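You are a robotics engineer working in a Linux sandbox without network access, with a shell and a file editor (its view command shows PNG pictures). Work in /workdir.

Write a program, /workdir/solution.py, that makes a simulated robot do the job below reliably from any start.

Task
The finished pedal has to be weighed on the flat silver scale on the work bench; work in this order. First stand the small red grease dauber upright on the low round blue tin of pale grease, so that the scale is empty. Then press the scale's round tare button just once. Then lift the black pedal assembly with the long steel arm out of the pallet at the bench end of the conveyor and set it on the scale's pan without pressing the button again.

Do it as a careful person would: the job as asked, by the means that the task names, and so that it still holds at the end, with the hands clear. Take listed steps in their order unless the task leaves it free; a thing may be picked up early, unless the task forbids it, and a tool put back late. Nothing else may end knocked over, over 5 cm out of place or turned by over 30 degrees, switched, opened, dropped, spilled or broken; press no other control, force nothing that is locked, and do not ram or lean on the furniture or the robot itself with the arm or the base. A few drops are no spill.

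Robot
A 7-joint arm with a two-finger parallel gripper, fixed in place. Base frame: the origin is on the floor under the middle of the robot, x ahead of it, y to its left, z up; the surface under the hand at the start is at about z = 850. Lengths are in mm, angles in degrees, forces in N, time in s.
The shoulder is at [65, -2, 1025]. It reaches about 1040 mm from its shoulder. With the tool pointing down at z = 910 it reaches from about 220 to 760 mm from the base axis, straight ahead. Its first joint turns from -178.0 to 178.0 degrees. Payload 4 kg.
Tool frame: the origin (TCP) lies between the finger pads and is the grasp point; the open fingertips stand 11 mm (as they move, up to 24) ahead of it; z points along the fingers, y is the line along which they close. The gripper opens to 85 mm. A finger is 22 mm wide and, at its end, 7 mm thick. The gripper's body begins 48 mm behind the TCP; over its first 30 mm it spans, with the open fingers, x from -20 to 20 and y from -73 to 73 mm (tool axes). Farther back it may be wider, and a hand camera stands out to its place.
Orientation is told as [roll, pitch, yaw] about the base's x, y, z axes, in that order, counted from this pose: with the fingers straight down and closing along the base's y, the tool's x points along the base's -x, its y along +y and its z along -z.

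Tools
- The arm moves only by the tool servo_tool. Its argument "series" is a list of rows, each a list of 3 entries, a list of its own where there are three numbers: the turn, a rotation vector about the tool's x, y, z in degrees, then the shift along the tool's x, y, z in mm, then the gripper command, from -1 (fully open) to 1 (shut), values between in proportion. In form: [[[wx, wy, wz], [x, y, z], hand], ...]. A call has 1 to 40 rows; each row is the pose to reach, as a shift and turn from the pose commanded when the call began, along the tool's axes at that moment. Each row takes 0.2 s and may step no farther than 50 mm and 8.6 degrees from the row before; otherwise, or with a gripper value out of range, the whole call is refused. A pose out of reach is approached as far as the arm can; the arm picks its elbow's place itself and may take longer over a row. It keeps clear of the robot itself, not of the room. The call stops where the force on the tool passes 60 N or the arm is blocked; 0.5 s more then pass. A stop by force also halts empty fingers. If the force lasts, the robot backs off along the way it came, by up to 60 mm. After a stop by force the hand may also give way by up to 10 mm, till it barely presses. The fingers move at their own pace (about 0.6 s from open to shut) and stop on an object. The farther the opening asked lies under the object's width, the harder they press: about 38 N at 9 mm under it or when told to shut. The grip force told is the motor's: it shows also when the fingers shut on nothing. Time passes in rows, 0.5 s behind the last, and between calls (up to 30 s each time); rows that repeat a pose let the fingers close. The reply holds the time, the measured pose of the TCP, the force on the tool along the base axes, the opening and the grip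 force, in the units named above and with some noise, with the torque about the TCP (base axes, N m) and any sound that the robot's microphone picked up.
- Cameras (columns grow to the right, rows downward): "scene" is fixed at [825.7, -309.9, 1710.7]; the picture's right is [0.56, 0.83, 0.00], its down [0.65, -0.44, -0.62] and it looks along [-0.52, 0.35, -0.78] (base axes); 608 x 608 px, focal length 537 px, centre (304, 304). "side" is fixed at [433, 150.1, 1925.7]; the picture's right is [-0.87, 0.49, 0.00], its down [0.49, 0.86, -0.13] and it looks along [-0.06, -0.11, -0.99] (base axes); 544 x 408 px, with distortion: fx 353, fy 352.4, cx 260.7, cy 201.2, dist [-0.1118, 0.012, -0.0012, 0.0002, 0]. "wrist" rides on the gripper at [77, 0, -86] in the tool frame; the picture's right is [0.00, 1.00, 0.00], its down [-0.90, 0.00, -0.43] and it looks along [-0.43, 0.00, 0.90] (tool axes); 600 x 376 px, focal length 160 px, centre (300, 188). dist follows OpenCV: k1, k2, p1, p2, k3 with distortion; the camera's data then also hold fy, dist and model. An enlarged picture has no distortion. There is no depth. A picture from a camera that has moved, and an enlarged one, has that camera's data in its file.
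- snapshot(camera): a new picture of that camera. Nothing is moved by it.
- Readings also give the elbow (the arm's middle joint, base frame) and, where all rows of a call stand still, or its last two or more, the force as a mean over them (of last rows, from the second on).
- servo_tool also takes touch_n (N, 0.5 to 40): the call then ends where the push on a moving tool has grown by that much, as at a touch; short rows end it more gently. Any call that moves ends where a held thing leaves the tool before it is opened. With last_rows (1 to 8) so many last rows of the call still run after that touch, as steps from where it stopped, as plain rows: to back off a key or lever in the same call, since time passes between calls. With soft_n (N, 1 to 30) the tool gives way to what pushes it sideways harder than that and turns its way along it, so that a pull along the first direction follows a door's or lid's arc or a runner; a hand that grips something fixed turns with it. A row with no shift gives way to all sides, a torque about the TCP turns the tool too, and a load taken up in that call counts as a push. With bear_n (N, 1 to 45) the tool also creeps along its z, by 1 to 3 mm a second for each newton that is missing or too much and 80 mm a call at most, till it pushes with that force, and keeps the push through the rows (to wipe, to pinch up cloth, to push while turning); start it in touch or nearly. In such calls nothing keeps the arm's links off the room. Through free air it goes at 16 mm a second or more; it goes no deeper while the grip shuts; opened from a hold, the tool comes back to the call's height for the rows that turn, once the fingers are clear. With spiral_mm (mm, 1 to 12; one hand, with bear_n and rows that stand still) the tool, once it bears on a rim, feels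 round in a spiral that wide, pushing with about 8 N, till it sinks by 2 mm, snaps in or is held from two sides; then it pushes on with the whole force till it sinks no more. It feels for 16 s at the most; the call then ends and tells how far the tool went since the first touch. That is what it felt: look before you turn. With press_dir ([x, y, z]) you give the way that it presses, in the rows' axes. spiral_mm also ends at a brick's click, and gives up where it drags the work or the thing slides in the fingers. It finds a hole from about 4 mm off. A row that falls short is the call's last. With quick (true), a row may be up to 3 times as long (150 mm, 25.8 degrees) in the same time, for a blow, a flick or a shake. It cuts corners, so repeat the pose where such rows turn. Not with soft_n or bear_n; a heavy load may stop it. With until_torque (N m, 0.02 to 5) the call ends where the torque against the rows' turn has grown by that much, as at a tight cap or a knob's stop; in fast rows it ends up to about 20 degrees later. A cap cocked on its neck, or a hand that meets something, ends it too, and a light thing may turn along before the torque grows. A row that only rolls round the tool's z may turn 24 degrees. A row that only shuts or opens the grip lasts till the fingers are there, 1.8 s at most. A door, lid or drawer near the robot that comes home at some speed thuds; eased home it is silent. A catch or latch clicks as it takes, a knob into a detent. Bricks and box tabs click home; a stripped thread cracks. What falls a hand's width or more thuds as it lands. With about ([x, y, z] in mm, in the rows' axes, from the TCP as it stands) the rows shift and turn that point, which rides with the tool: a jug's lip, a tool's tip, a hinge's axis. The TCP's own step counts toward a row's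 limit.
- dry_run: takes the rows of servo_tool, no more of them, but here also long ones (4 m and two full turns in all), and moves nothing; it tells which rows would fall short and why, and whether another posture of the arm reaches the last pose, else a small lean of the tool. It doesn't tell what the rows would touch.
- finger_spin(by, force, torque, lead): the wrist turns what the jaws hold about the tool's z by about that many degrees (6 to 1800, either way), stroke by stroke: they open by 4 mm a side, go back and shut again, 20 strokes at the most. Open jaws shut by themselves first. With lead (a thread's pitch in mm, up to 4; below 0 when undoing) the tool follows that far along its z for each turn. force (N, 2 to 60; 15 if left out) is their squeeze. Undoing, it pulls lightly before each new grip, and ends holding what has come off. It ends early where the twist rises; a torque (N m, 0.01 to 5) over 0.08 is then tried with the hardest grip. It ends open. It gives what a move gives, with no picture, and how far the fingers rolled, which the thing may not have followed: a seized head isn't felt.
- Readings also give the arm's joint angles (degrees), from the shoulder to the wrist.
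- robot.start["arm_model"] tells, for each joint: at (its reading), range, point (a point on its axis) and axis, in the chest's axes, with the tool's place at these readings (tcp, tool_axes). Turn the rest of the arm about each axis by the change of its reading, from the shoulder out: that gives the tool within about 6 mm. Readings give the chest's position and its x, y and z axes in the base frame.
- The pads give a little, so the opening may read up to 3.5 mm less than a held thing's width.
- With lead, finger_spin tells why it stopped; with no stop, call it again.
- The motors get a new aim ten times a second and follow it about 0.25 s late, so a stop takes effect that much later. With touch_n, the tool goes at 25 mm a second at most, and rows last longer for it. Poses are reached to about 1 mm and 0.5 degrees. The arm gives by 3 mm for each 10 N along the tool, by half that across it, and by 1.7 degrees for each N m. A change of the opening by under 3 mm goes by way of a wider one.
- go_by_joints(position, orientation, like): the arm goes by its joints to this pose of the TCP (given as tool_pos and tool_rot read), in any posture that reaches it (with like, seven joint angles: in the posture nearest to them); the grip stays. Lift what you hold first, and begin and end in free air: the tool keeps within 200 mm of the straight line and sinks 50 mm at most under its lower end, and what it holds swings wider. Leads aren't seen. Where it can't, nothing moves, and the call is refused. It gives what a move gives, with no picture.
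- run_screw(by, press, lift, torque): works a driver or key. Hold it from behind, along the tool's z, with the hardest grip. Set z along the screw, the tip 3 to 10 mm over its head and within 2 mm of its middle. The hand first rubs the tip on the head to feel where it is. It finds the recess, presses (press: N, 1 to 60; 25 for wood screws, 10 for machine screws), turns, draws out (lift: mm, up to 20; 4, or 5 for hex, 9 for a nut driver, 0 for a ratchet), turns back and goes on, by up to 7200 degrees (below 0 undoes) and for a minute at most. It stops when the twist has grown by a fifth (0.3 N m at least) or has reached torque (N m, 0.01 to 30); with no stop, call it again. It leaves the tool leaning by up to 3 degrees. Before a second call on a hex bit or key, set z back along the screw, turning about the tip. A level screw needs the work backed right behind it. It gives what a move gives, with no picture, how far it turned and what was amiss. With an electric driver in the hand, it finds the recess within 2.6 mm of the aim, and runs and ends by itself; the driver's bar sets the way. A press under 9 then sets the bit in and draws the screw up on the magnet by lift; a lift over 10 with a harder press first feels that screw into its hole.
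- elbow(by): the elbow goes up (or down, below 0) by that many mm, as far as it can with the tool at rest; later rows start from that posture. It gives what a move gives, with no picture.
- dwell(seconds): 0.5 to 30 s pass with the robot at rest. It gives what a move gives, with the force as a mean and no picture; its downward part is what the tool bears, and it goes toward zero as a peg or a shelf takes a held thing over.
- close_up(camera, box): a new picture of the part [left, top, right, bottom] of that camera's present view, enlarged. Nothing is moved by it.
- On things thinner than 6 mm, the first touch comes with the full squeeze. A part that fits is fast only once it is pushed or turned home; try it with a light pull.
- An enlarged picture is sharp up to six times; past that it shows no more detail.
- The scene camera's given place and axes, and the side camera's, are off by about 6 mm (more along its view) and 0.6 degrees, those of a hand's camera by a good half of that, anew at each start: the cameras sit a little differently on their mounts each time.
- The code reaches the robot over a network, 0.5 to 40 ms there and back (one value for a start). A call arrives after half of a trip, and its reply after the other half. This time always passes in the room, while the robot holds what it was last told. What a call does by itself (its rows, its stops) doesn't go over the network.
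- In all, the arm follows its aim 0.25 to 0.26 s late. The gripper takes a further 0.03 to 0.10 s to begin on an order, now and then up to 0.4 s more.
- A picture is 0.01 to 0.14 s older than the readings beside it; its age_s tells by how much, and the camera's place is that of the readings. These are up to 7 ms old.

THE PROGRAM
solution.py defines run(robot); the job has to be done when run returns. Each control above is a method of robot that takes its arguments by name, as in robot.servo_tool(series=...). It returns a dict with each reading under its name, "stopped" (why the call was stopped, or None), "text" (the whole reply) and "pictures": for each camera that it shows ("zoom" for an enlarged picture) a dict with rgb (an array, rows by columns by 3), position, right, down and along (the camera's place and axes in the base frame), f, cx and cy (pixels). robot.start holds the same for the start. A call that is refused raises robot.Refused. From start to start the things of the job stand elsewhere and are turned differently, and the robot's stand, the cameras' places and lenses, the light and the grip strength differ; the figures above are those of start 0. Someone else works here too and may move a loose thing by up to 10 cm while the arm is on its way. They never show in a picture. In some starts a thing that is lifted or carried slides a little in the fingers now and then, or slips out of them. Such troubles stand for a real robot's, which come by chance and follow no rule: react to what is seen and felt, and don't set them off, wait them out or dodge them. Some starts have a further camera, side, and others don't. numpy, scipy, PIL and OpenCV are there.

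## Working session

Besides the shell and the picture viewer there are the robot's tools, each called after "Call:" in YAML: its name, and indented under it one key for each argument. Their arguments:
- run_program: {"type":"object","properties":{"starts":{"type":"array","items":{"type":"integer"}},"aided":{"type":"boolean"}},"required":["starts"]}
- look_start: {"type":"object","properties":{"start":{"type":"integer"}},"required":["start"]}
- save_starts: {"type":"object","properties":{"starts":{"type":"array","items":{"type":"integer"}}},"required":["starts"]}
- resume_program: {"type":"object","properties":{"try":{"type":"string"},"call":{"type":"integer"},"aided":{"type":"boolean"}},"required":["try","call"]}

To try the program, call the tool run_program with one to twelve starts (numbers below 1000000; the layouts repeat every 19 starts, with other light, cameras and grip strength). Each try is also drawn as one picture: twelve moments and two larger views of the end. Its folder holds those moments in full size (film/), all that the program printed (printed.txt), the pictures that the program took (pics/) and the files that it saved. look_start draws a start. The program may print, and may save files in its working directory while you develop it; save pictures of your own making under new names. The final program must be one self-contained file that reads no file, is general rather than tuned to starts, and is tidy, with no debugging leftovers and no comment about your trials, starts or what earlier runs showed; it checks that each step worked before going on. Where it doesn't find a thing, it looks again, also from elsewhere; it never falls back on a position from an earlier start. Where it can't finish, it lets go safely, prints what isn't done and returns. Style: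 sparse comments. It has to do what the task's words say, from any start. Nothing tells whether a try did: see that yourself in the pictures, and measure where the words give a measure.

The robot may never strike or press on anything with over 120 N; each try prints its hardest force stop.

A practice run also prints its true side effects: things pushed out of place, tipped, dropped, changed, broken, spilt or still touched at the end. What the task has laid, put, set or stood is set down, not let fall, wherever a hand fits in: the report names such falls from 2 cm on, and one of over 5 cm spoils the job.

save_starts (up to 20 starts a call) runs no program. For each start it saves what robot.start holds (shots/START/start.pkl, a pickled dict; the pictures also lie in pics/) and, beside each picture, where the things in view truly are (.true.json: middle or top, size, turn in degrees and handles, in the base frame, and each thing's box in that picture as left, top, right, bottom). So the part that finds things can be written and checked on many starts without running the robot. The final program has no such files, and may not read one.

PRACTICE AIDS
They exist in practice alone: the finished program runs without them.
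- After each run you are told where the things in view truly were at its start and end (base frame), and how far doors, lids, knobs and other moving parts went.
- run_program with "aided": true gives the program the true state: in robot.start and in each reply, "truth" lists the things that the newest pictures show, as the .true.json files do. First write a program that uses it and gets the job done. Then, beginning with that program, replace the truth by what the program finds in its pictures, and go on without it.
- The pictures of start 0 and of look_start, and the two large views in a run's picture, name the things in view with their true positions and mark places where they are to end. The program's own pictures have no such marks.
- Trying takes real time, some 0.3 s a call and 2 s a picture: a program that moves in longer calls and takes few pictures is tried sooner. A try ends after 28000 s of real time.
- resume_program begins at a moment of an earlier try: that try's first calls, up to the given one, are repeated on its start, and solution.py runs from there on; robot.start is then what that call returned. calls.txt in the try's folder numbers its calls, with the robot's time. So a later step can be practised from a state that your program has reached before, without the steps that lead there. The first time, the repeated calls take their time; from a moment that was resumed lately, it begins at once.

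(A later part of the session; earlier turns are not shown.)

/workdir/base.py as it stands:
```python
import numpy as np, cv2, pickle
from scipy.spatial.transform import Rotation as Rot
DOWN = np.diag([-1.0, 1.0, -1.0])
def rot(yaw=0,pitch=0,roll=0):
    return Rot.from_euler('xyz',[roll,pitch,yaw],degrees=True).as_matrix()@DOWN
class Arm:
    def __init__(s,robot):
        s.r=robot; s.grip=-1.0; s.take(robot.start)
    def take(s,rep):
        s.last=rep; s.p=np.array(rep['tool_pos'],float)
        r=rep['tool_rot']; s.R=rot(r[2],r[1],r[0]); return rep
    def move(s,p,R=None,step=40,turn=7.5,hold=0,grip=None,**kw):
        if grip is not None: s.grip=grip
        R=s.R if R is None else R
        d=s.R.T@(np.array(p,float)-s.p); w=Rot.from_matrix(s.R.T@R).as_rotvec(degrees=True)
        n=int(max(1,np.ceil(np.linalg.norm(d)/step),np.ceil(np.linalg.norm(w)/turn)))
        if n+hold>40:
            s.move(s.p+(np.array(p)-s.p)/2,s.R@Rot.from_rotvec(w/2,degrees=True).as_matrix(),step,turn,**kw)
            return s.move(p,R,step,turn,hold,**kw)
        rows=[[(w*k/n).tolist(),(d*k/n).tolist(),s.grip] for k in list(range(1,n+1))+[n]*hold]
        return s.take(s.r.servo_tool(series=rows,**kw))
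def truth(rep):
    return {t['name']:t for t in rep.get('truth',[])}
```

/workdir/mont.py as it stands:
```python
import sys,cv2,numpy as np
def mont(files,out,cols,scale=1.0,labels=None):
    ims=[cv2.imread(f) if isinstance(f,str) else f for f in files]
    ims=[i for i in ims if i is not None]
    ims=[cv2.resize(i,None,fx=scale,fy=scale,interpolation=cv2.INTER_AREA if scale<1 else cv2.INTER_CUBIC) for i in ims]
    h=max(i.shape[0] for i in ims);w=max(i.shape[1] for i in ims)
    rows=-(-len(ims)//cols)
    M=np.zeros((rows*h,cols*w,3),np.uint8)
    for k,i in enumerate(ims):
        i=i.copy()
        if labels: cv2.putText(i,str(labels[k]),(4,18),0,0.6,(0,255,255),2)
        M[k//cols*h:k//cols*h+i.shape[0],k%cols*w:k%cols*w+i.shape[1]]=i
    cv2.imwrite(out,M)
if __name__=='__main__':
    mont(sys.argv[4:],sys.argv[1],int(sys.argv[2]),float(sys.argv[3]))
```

```bash
cd /workdir; ls -R runs/003_start4; cat runs/003_start4/printed.txt | cut -c1-250; cat runs/003_start4/calls.txt
```

```text
runs/003_start4:
calls.txt
film
film.png
pics
printed.txt
shots.pkl
solution.py

runs/003_start4/film:
00_0s.png
01_0s.png
02_6s.png
03_6s.png
04_6s.png
05_12s.png
06_12s.png
07_18s.png
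08_18s.png
09_18s.png
10_22s.png
11_22s.png

runs/003_start4/pics:
000_scene.json
000_scene.png
000_side.json
000_side.png
000_wrist.json
000_wrist.png
001_zoom.json
001_zoom.png
007_wrist.json
007_wrist.png
008_zoom.json
008_zoom.png
012_wrist.json
012_wrist.png
013_zoom.json
013_zoom.png
018_wrist.json
018_wrist.png
019_zoom.json
019_zoom.png
024_wrist.json
024_wrist.png
025_zoom.json
025_zoom.png
029_wrist.json
029_wrist.png
030_zoom.json
030_zoom.png
<class 'list'> dict_keys(['grease dauber', 'grease tin', 'parts scale tare button', 'pedal assembly', 'parts scale pan', 'pedal arm', 'black block', 'fixture pallet'])
scene ['zoom'] {'position': array([ 978.2,  580.9, 1515.1]), 'right': array([-0.5117,  0.8592,  0.    ]), 'down': array([ 0.5033,  0.2997, -0.8105]), 'along': array([-0.6964, -0.4147, -0.5857]), 'f': 1503.1, 'cx': 741.8, 'cy': 73.0, 'age_s': 0.084, '
t: 0.9
tool_pos: [335.7, 168.4, 1199.7]
tool_rot: [0.0, 0.0, -0.1]
force: [-0.6, -0.1, 0.5]
wrist_torque: [-0.02, 0.0, 0.0]
grip_width: 85.2
finger_force: 0.0
joint angles: [30.3, 2.1, -1.0, 76.2, 0.0, 101.7, 148.7]
elbow: [77.1, 2.9, 1445.2]
joints allow a turn about the tool's z of: [320.0, -20.0]
chest position: [-0.0, -0.0, 1024.7]
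chest axes: [[1.0, 0.0, 0.0], [0.0, 1.0, 0.0], [0.0, 0.0, 1.0]] dict_keys([])
t: 5.6
tool_pos: [584.7, -96.0, 1144.4]
tool_rot: [0.1, -0.2, -0.1]
force: [-0.9, -0.4, 0.9]
wrist_torque: [-0.04, -0.04, 0.04]
grip_width: 85.2
finger_force: 0.2
joint angles: [-28.4, 39.6, -52.7, 42.1, 32.1, 108.1, 174.1]
elbow: [290.5, -131.0, 1351.7]
joints allow a turn about the tool's z of: [360.0, 0.0]
chest position: [-0.1, -0.0, 1024.7]
chest axes: [[1.0, 0.0, 0.0001], [0.0, 1.0, 0.0], [-0.0001, 0.0, 1.0]]
top ['wrist'] {'position': array([ 508. ,  -96. , 1230.2]), 'right': array([0.0011, 1.    , 0.0024]), 'down': array([ 0.9021, -0.002 ,  0.4315]), 'along': array([ 0.4315,  0.0017, -0.9021]), 'f': 160.4, 'cx': 300.0, 'cy': 188.0, 'age_s': 0.051, 'rgb'
topz ['zoom'] {'position': array([ 508.1,  -96.1, 1230. ]), 'right': array([0.0012, 1.    , 0.0025]), 'down': array([ 0.902 , -0.0021,  0.4316]), 'along': array([ 0.4317,  0.0017, -0.902 ]), 'f': 232.0, 'cx': 300.0, 'cy': 243.0, 'age_s': 0.024, 'rgb'
t: 8.2
tool_pos: [577.1, -90.4, 1178.7]
tool_rot: [0.0, -1.2, 6.6]
force: [-0.2, 0.4, 0.5]
wrist_torque: [-0.03, 0.0, 0.02]
grip_width: 85.2
finger_force: 0.0
joint angles: [-29.6, 43.5, -75.2, 36.6, 49.4, 117.3, 175.3]
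elbow: [302.5, -145.1, 1335.9]
out of reach, approached as far as the arm can: row 1 (row 1: joint 6, 7 at its end (1 is at the shoulder); short by 2.0 mm and 4.0 degrees)
joints allow a turn about the tool's z of: [360.0, 0.0]
chest position: [-0.0, -0.0, 1024.7]
chest axes: [[1.0, 0.0, 0.0], [0.0, 1.0, 0.0], [0.0, 0.0, 1.0]]
top90 ['wrist'] {'position': array([ 499.5,  -99.6, 1263.1]), 'right': array([-1.160e-01,  9.933e-01,  3.000e-04]), 'down': array([0.8882, 0.1036, 0.4476]), 'along': array([ 0.4445,  0.0523, -0.8943]), 'f': 160.4, 'cx': 300.0, 'cy': 188.0, 'age_s': 0
top90z ['zoom'] {'position': array([ 499.4,  -99.6, 1263.1]), 'right': array([-1.161e-01,  9.933e-01,  3.000e-04]), 'down': array([0.8882, 0.1037, 0.4475]), 'along': array([ 0.4444,  0.0522, -0.8943]), 'f': 232.0, 'cx': 300.0, 'cy': 243.0, 'age_s': 0
t: 13.1
tool_pos: [524.2, -158.0, 1144.5]
tool_rot: [0.0, 0.2, -89.9]
force: [-0.5, -0.3, 0.8]
wrist_torque: [0.03, -0.01, 0.02]
grip_width: 85.2
finger_force: 0.0
joint angles: [-45.8, 35.8, -63.1, 54.3, 32.5, 105.0, 87.3]
elbow: [224.3, -182.7, 1367.5]
joints allow a turn about the tool's z of: [290.0, -100.0]
chest position: [-0.0, -0.0, 1024.7]
chest axes: [[1.0, 0.0, 0.0001], [0.0, 1.0, 0.0], [-0.0001, 0.0, 1.0]]
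top-90 ['wrist'] {'position': array([ 524.6,  -81.1, 1230.8]), 'right': array([ 1.    ,  0.0015, -0.0021]), 'down': array([ 0.0022, -0.9042,  0.4271]), 'along': array([-0.0013, -0.4271, -0.9042]), 'f': 160.4, 'cx': 300.0, 'cy': 188.0, 'age_s': 0.043,
top-90z ['zoom'] {'position': array([ 524.7,  -80.8, 1230.7]), 'right': array([ 1.    ,  0.0017, -0.0022]), 'down': array([ 0.0024, -0.9041,  0.4272]), 'along': array([-0.0013, -0.4272, -0.9041]), 'f': 232.0, 'cx': 300.0, 'cy': 243.0, 'age_s': 0.05, 
t: 18.2
tool_pos: [376.1, -98.5, 1085.6]
tool_rot: [-0.2, -19.9, 0.0]
force: [0.1, -0.7, -0.2]
wrist_torque: [0.02, -0.03, -0.01]
grip_width: 85.2
finger_force: 0.0
joint angles: [-96.6, 41.8, -125.3, 110.5, 44.3, 79.2, 146.3]
elbow: [10.5, -274.4, 1342.1]
joints allow a turn about the tool's z of: [360.0, -60.0]
chest position: [-0.1, -0.0, 1024.7]
chest axes: [[1.0, 0.0, 0.0001], [0.0, 1.0, 0.0], [-0.0001, 0.0, 1.0]]
front ['wrist'] {'position': array([ 274.5,  -97.8, 1140.4]), 'right': array([ 7.0e-04,  1.0e+00, -3.8e-03]), 'down': array([0.7034, 0.0022, 0.7108]), 'along': array([ 0.7108, -0.0032, -0.7034]), 'f': 160.4, 'cx': 300.0, 'cy': 188.0, 'age_s': 0.038, 
frontz ['zoom'] {'position': array([ 274.5,  -97.9, 1140.3]), 'right': array([ 7.0e-04,  1.0e+00, -3.4e-03]), 'down': array([0.7034, 0.0019, 0.7108]), 'along': array([ 0.7108, -0.0029, -0.7033]), 'f': 232.0, 'cx': 300.0, 'cy': 243.0, 'age_s': 0.044, 
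t: 21.8
tool_pos: [415.6, -156.4, 1198.0]
tool_rot: [-3.7, -14.3, 28.2]
force: [0.4, 0.4, -0.3]
wrist_torque: [-0.01, 0.02, 0.05]
grip_width: 85.2
finger_force: 0.1
joint angles: [-70.9, 52.1, -132.2, 76.8, 57.2, 117.2, 175.2]
elbow: [151.4, -316.8, 1286.8]
out of reach, approached as far as the arm can: row 1 (row 1: joint 6, 7 at its end (1 is at the shoulder); short by 21.0 mm and 7.0 degrees)
joints allow a turn about the tool's z of: [360.0, 0.0]
chest position: [-0.0, -0.0, 1024.7]
chest axes: [[1.0, 0.0, 0.0], [0.0, 1.0, 0.0], [0.0, 0.0, 1.0]]
rear ['wrist'] {'position': array([ 328.9, -196.8, 1261.9]), 'right': array([-0.4582,  0.8867, -0.063 ]), 'down': array([0.6643, 0.3887, 0.6385]), 'along': array([ 0.5906,  0.2507, -0.7671]), 'f': 160.4, 'cx': 300.0, 'cy': 188.0, 'age_s': 0.019, 'rgb
rearz ['zoom'] {'position': array([ 328.9, -196.8, 1261.9]), 'right': array([-0.4582,  0.8867, -0.0629]), 'down': array([0.6643, 0.3886, 0.6385]), 'along': array([ 0.5906,  0.2507, -0.7671]), 'f': 232.0, 'cx': 300.0, 'cy': 243.0, 'age_s': 0.026, 'rgb
1 0.1 s close_up
2 0.9 s servo_tool
3 1.6 s servo_tool
4 4.6 s servo_tool
5 5.6 s servo_tool
6 5.6 s snapshot
7 5.7 s close_up
8 6.6 s servo_tool
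9 7.4 s servo_tool
10 8.2 s servo_tool
11 8.2 s snapshot
12 8.3 s close_up
13 9.0 s servo_tool
14 12.2 s servo_tool
15 13.1 s servo_tool
16 13.1 s snapshot
17 13.2 s close_up
18 14.1 s servo_tool
19 17.1 s servo_tool
20 18.2 s servo_tool
21 18.3 s snapshot
22 18.3 s close_up
23 19.5 s servo_tool
24 21.1 s servo_tool
25 21.8 s servo_tool
26 21.8 s snapshot
27 21.9 s close_up
```

View /workdir/runs/003_start4/film.png

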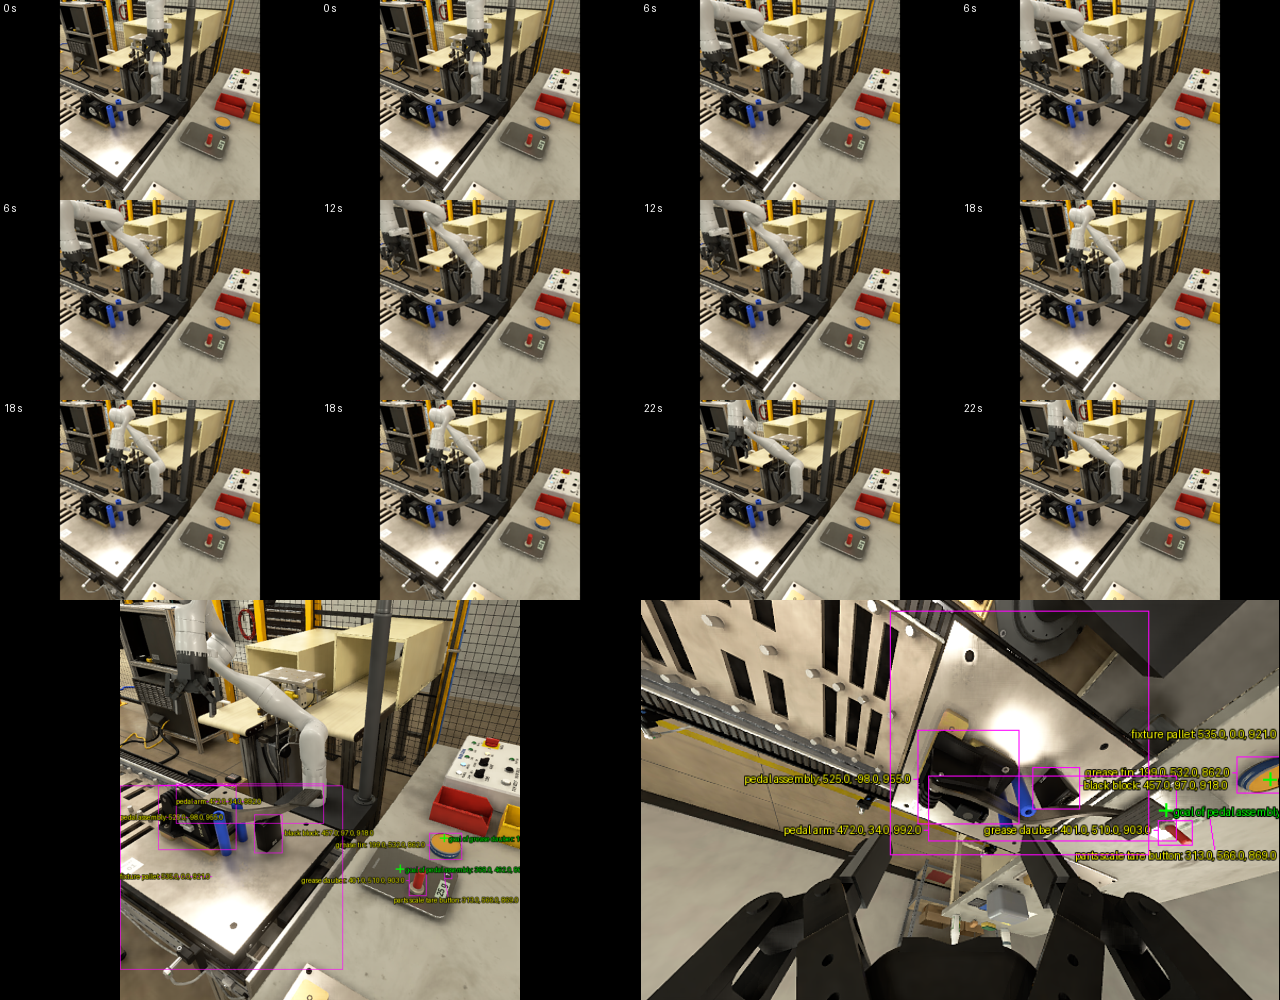

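```bash
cd /workdir; cat > g.py <<'E'
import cv2,numpy as np
def gam(f,g=0.55):
    i=cv2.imread(f) if isinstance(f,str) else f
    return (255*(i/255.)**g).astype(np.uint8)
E
python3 -c "
from mont import mont
from g import gam
d='runs/003_start4/pics/'
mont([gam(d+f+'_zoom.png') for f in ['001','008','019','025']],'v/a.png',2,1.5)
"
```

```text
(no output)
```

View /workdir/v/a.png

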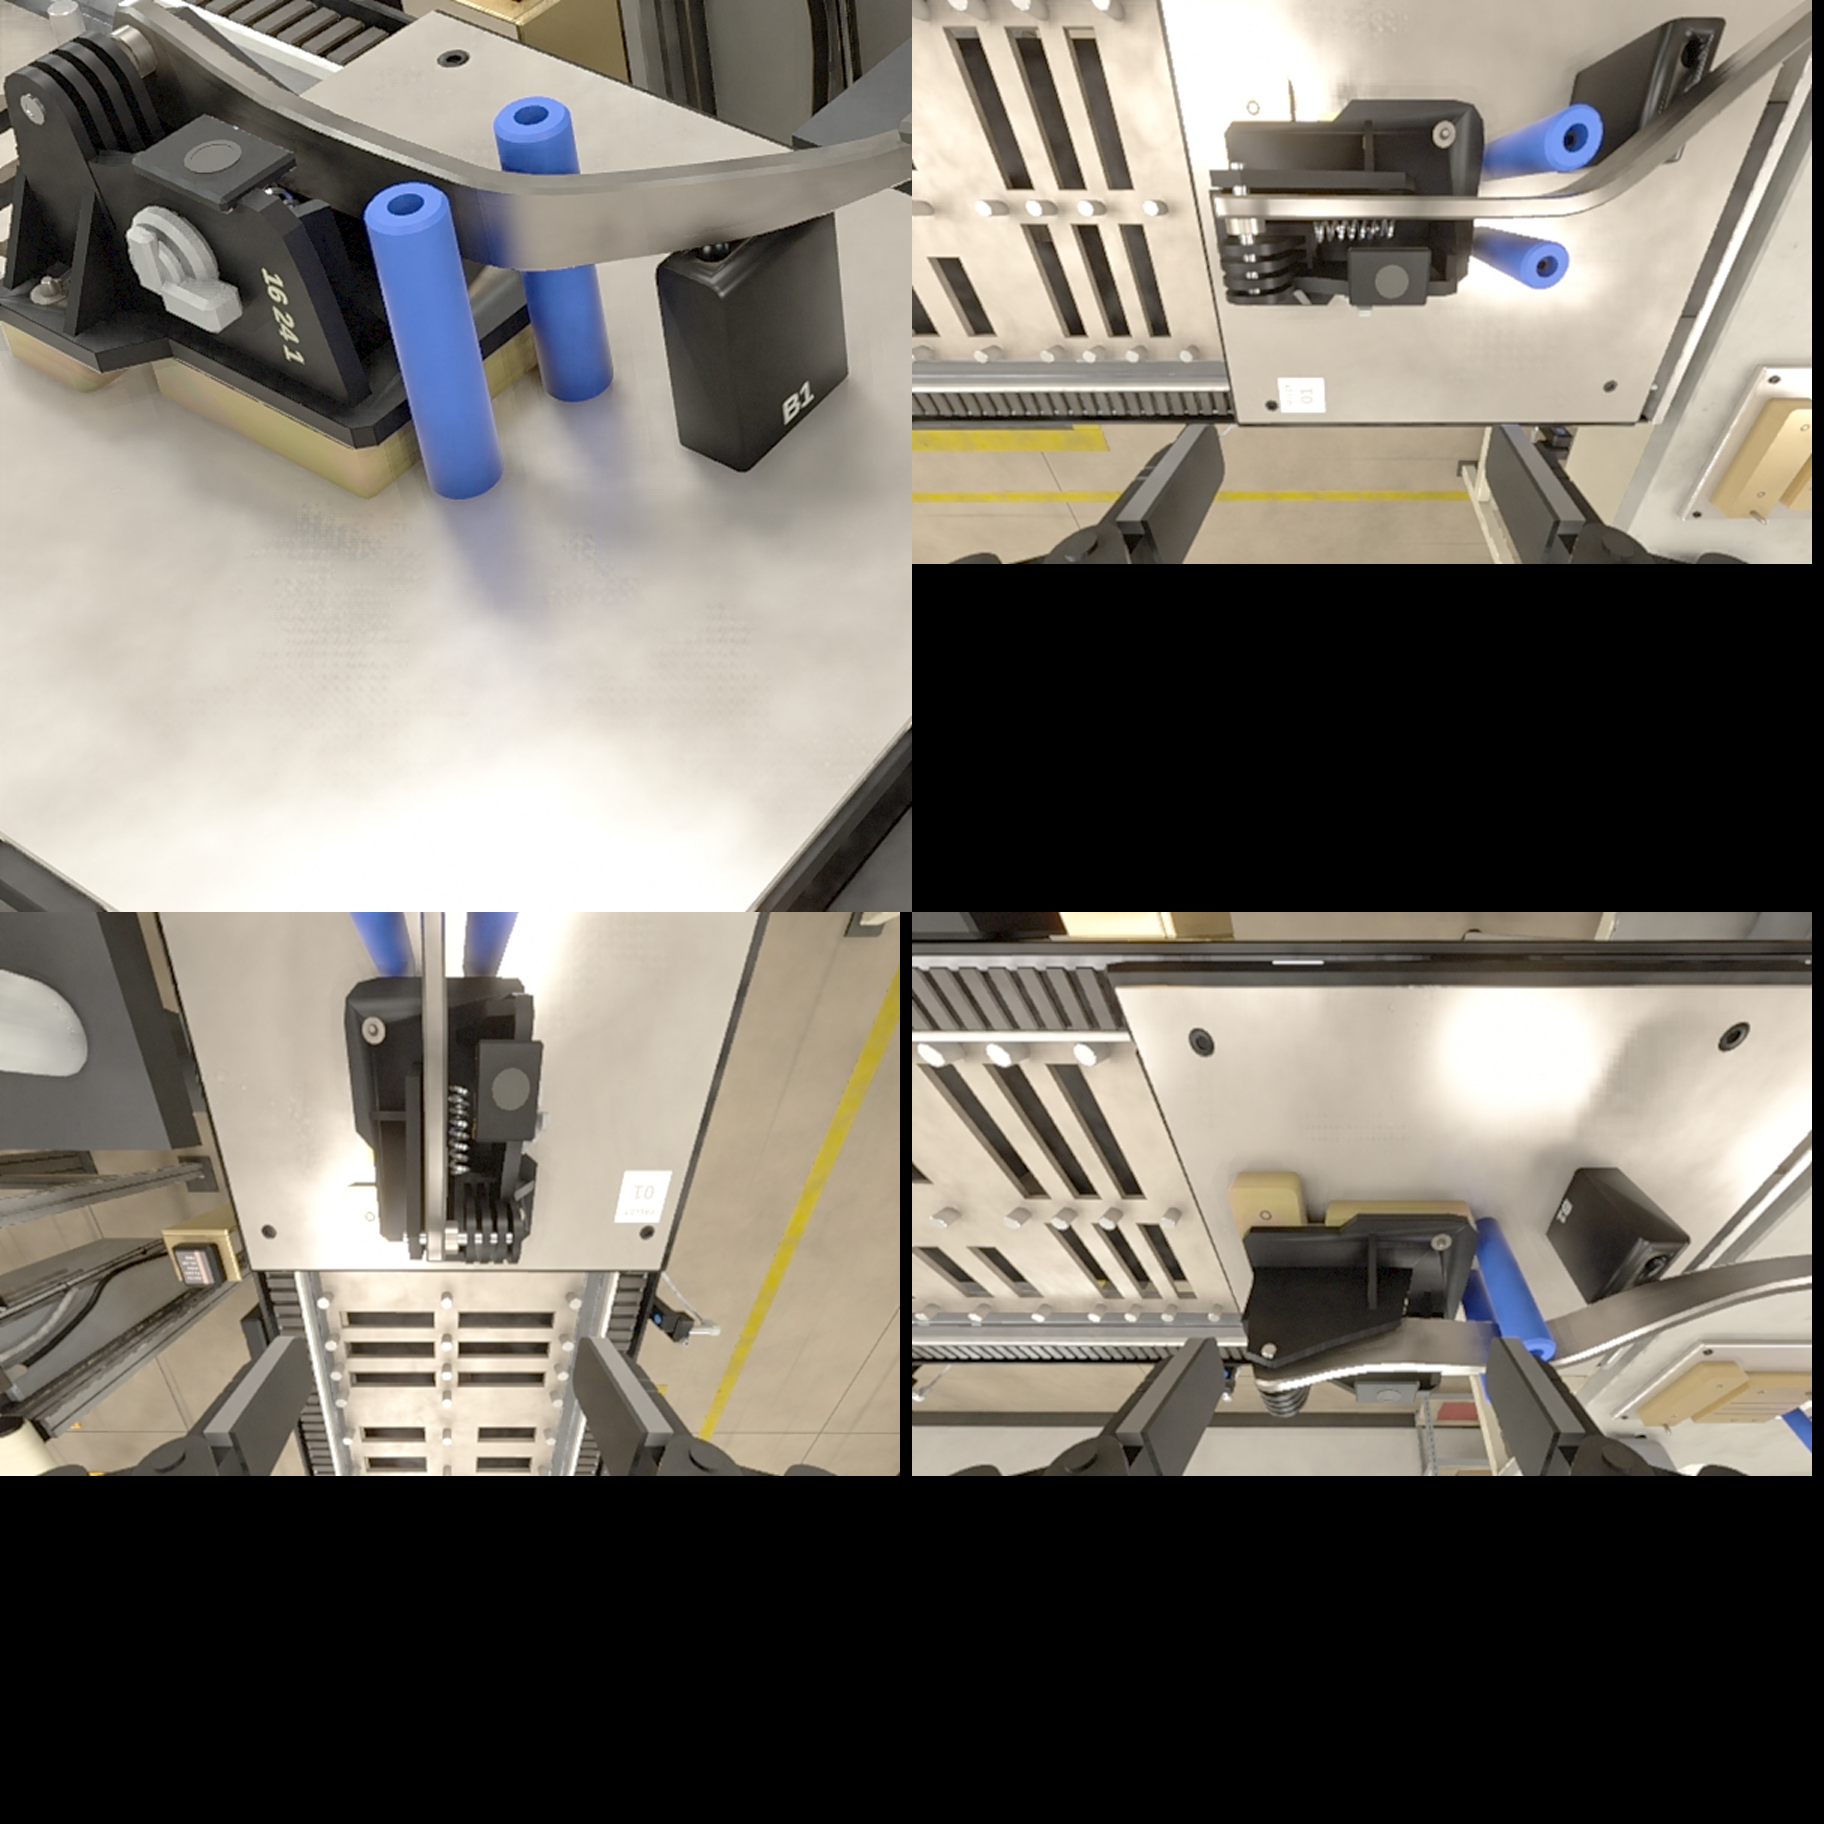

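```bash
cd /workdir; cat base.py > solution.py; cat >> solution.py <<'E'
def proj(pic,X):
    d=np.array(X)-pic['position']; z=d@pic['along']
    return np.array([pic['cx']+pic['f']*(d@pic['right'])/z,pic['cy']+pic['f']*(d@pic['down'])/z]),z
def run(robot):
    a=Arm(robot); T=truth(robot.start)
    P=np.array(T['pedal assembly']['centre'])
    out={}
    def shot(name,X,half):
        C=a.p+a.R@[77,0,-86]
        pic=dict(position=C,right=a.R@[0,1,0],down=a.R@[-.9026,0,-.4305],along=a.R@[-.4305,0,.9026],f=160.4,cx=300,cy=188)
        uv,z=proj(pic,X); h=half*160.4/z
        box=[max(0,uv[0]-h*1.596),max(0,uv[1]-h),min(600,uv[0]+h*1.596),min(376,uv[1]+h)]
        r=robot.close_up(camera='wrist',box=[int(b) for b in box])
        out[name]=r['pictures']['zoom']; print(name,box,a.p,out[name]['f'],r['text'][:300])
    a.move([a.p[0],a.p[1],1200])
    a.move([P[0],P[1],1200],rot(-90))
    for name,off,yaw,pitch in [('top',[0,-80,160],-90,0),('topb',[0,-20,160],-90,0),('topl',[-70,-60,160],-90,0),('topr',[90,-60,160],-90,0),('out',[140,0,130],-180,-15),('outb',[140,-50,100],-180,-15),('in',[-120,0,130],0,-15),('rear',[0,-170,120],90-360,-10)]:
        a.move([a.p[0],a.p[1],1150])
        if name=='rear': break
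        a.move([P[0]+off[0],P[1]+off[1],1150],rot(yaw*0.5-45,0))
        a.move([P[0]+off[0],P[1]+off[1],1150],rot(yaw,0))
        r=a.move(P+off,rot(yaw,pitch)); print(r['text'])
        shot(name,P,90)
    D=np.array(T['grease dauber']['centre']);G=np.array(T['grease tin']['centre']);S=np.array(T['parts scale pan']['top']);B=np.array(T['parts scale tare button']['centre'])
    a.move([D[0],D[1],1150],rot(0))
    a.move(D+[0,0,100]); shot('dauber',D,50); shot('scale',S+[0,18,0],110); shot('button',B,20)
    a.move(D+[-60,0,60]); shot('dauber2',D,50)
    a.move(G+[0,0,160]); shot('tin',G,60)
    pickle.dump(out,open('shots.pkl','wb'))
E
```

```text
(no output)
```

Call:
run_program:
  starts: [4]
  aided: true

```text
start 4: the program ran to its end; ended at 44 s after 47 calls; force stops 0; side effects: none; picture: runs/004_start4/film.png
truly, at the start (base frame, mm): grease dauber middle [401.0, 510.0, 903.0], turned -19.0 degrees; grease tin middle [199.0, 532.0, 862.0], turned 86.0 degrees; parts scale tare button middle [313.0, 566.0, 869.0], slid to -0.0 (shut 0.0, open 2.0); pedal assembly middle [525.0, -98.0, 955.0], turned 180.0 degrees; parts scale pan top [368.0, 462.0, 868.0], turned 180.0 degrees; pedal arm middle [472.0, 34.0, 992.0], turned to -0.0 degrees (shut 0.0, open 13.0); black block middle [457.0, 97.0, 918.0], turned 180.0 degrees; fixture pallet middle [535.0, 0.0, 921.0], turned 180.0 degrees
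truly, at the end (base frame, mm): grease dauber middle [401.0, 510.0, 903.0], turned -19.0 degrees; grease tin middle [199.0, 532.0, 862.0], turned 86.0 degrees; parts scale tare button middle [313.0, 566.0, 869.0], slid to -0.0 (shut 0.0, open 2.0); pedal assembly middle [525.0, -98.0, 955.0], turned 180.0 degrees; parts scale pan top [368.0, 462.0, 868.0], turned 180.0 degrees; cap screw middle [65.0, 541.0, 859.0], turned -12.0 degrees; parts bin middle [30.0, 540.0, 885.0], turned 180.0 degrees; cap screw middle [43.0, 579.0, 859.0], turned -70.0 degrees; cap screw middle [48.0, 603.0, 859.0], turned -82.0 degrees; cap screw middle [32.0, 564.0, 859.0], turned 112.0 degrees; parts scale middle [368.0, 480.0, 859.0], turned 180.0 degrees; cap screw middle [19.0, 521.0, 859.0], turned 98.0 degrees; cap screw middle [-4.0, 583.0, 859.0], turned 4.0 degrees; pivot bush middle [66.0, 728.0, 864.0], turned 139.0 degrees; parts bin middle [30.0, 740.0, 885.0], turned 180.0 degrees; pivot bush middle [11.0, 726.0, 864.0], turned -56.0 degrees
truly, parts that move: parts scale tare button slides from 0 (shut) to 2 (open) mm: -0 at the start, -0 to -0 on the way, -0 at the end; pedal arm turns from 0 (shut) to 13 (open) degrees: -0 at the start, -0 to -0 on the way, -0 at the end; line direction switch turns from -40 (shut) to 40 (open) degrees: -40 at the start, -40 to -40 on the way, -40 at the end
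638.3 -125.3 1139. ] 615.5 3.84 times; it has an f, cx and cy of its own
t: 26.6
tool_pos: [641.2, -130.6, 1128.1]
tool_rot: [0.5, -2.4, -140.5]
force: [1.0, -0.1, -0.4]
wrist_torque: [-0.03, 0.06, -0.02]
grip_width: 85.2
finger_force: 0.0
joint angles: [-11.2, 49.5, 4.0, 14.2, -0.9, 117.5, 52.9]
elbow: [375.1, -67.3, 1297.2]
out of reach, approached as far as the arm can: row 2 (row 2: joint 6 at its end (1 is at the shoulder); short by 12.0 mm and 7.0 degrees)
joints allow a turn about the tool's z of: [230.0, -120.0]
chest position: [-0.0, -0.0, 1024.7]
chest axes: [[1.0, 0.0, 0.0], [0.0, 1.0, 0.0], [0.0, 0.0, 1.0]]
outb [np.float64(167.29991372540272), np.float64(146.03994564219735), np.float64(323.3857631310383), np.float64(243.83809689886127)] [ 641.2 -130.6 1128.1] 617.0 3.85 times; it has an f, cx and cy of its own
t: 34.4
tool_pos: [404.7, -97.4, 1084.0]
tool_rot: [-0.1, -14.8, -0.1]
force: [-0.1, -0.3, 0.2]
wrist_torque: [-0.01, 0.0, -0.02]
grip_width: 85.2
finger_force: 0.0
joint angles: [-100.0, 23.4, -106.1, 103.3, 25.4, 69.5, 169.3]
elbow: [19.1, -159.8, 1410.8]
joints allow a turn about the tool's z of: [360.0, -50.0]
chest position: [-0.0, -0.0, 1024.7]
chest axes: [[1.0, 0.0, 0.0], [0.0, 1.0, 0.0], [0.0, 0.0, 1.0]]
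in [np.float64(219.6462893745777), np.float64(160.49623777371528), np.float64(380.22099032124197), np.float64(261.1069526525776)] [ 404.7  -97.4 1084. ] 597.2 3.72 times; it has an f, cx and cy of its own
dauber [np.float64(235.17147449000035), np.float64(137.84745798733076), np.float64(363.37299011372534), np.float64(218.17422216259706)] [ 401.7  511.6 1002.6] 744.6 4.64 times; it has an f, cx and cy of its own
scale [np.float64(147.2225229444956), np.float64(63.871789506385696), np.float64(407.27039469214344), np.float64(226.80905250616502)] [ 401.7  511.6 1002.6] 370.0 2.31 times; it has an f, cx and cy of its own
button [np.float64(319.5616149912758), np.float64(81.72415676075232), np.float64(373.2818125971376), np.float64(115.38342844362313)] [ 401.7  511.6 1002.6] 1774.0 11.06 times; it has an f, cx and cy of its own
dauber2 [np.float64(232.72774498641934), np.float64(196.3407823588959), np.float64(366.14800441952843), np.float64(279.9374361390394)] [340.1 511.1 963.2] 718.3 4.48 times; it has an f, cx and cy of its own
tin [np.float64(241.60866014808565), np.float64(126.67419721999222), np.float64(361.3313515393834), np.float64(201.6884148837126)] [ 197.1  530.5 1024. ] 802.1 5.00 times; it has an f, cx and cy of its own
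```

```bash
cd /workdir; python3 -c "
from mont import mont
from g import gam
import pickle
S=pickle.load(open('runs/004_start4/shots.pkl','rb'))
k=['top','topb','topl','topr','out','in']
mont([gam(S[n]['rgb'][...,::-1],0.5) for n in k],'v/a.png',2,1.6,k)
k=['dauber','scale','button','dauber2','tin']
mont([S[n]['rgb'][...,::-1] for n in k],'v/b.png',2,1.2,k)
"
```

```text
(no output)
```

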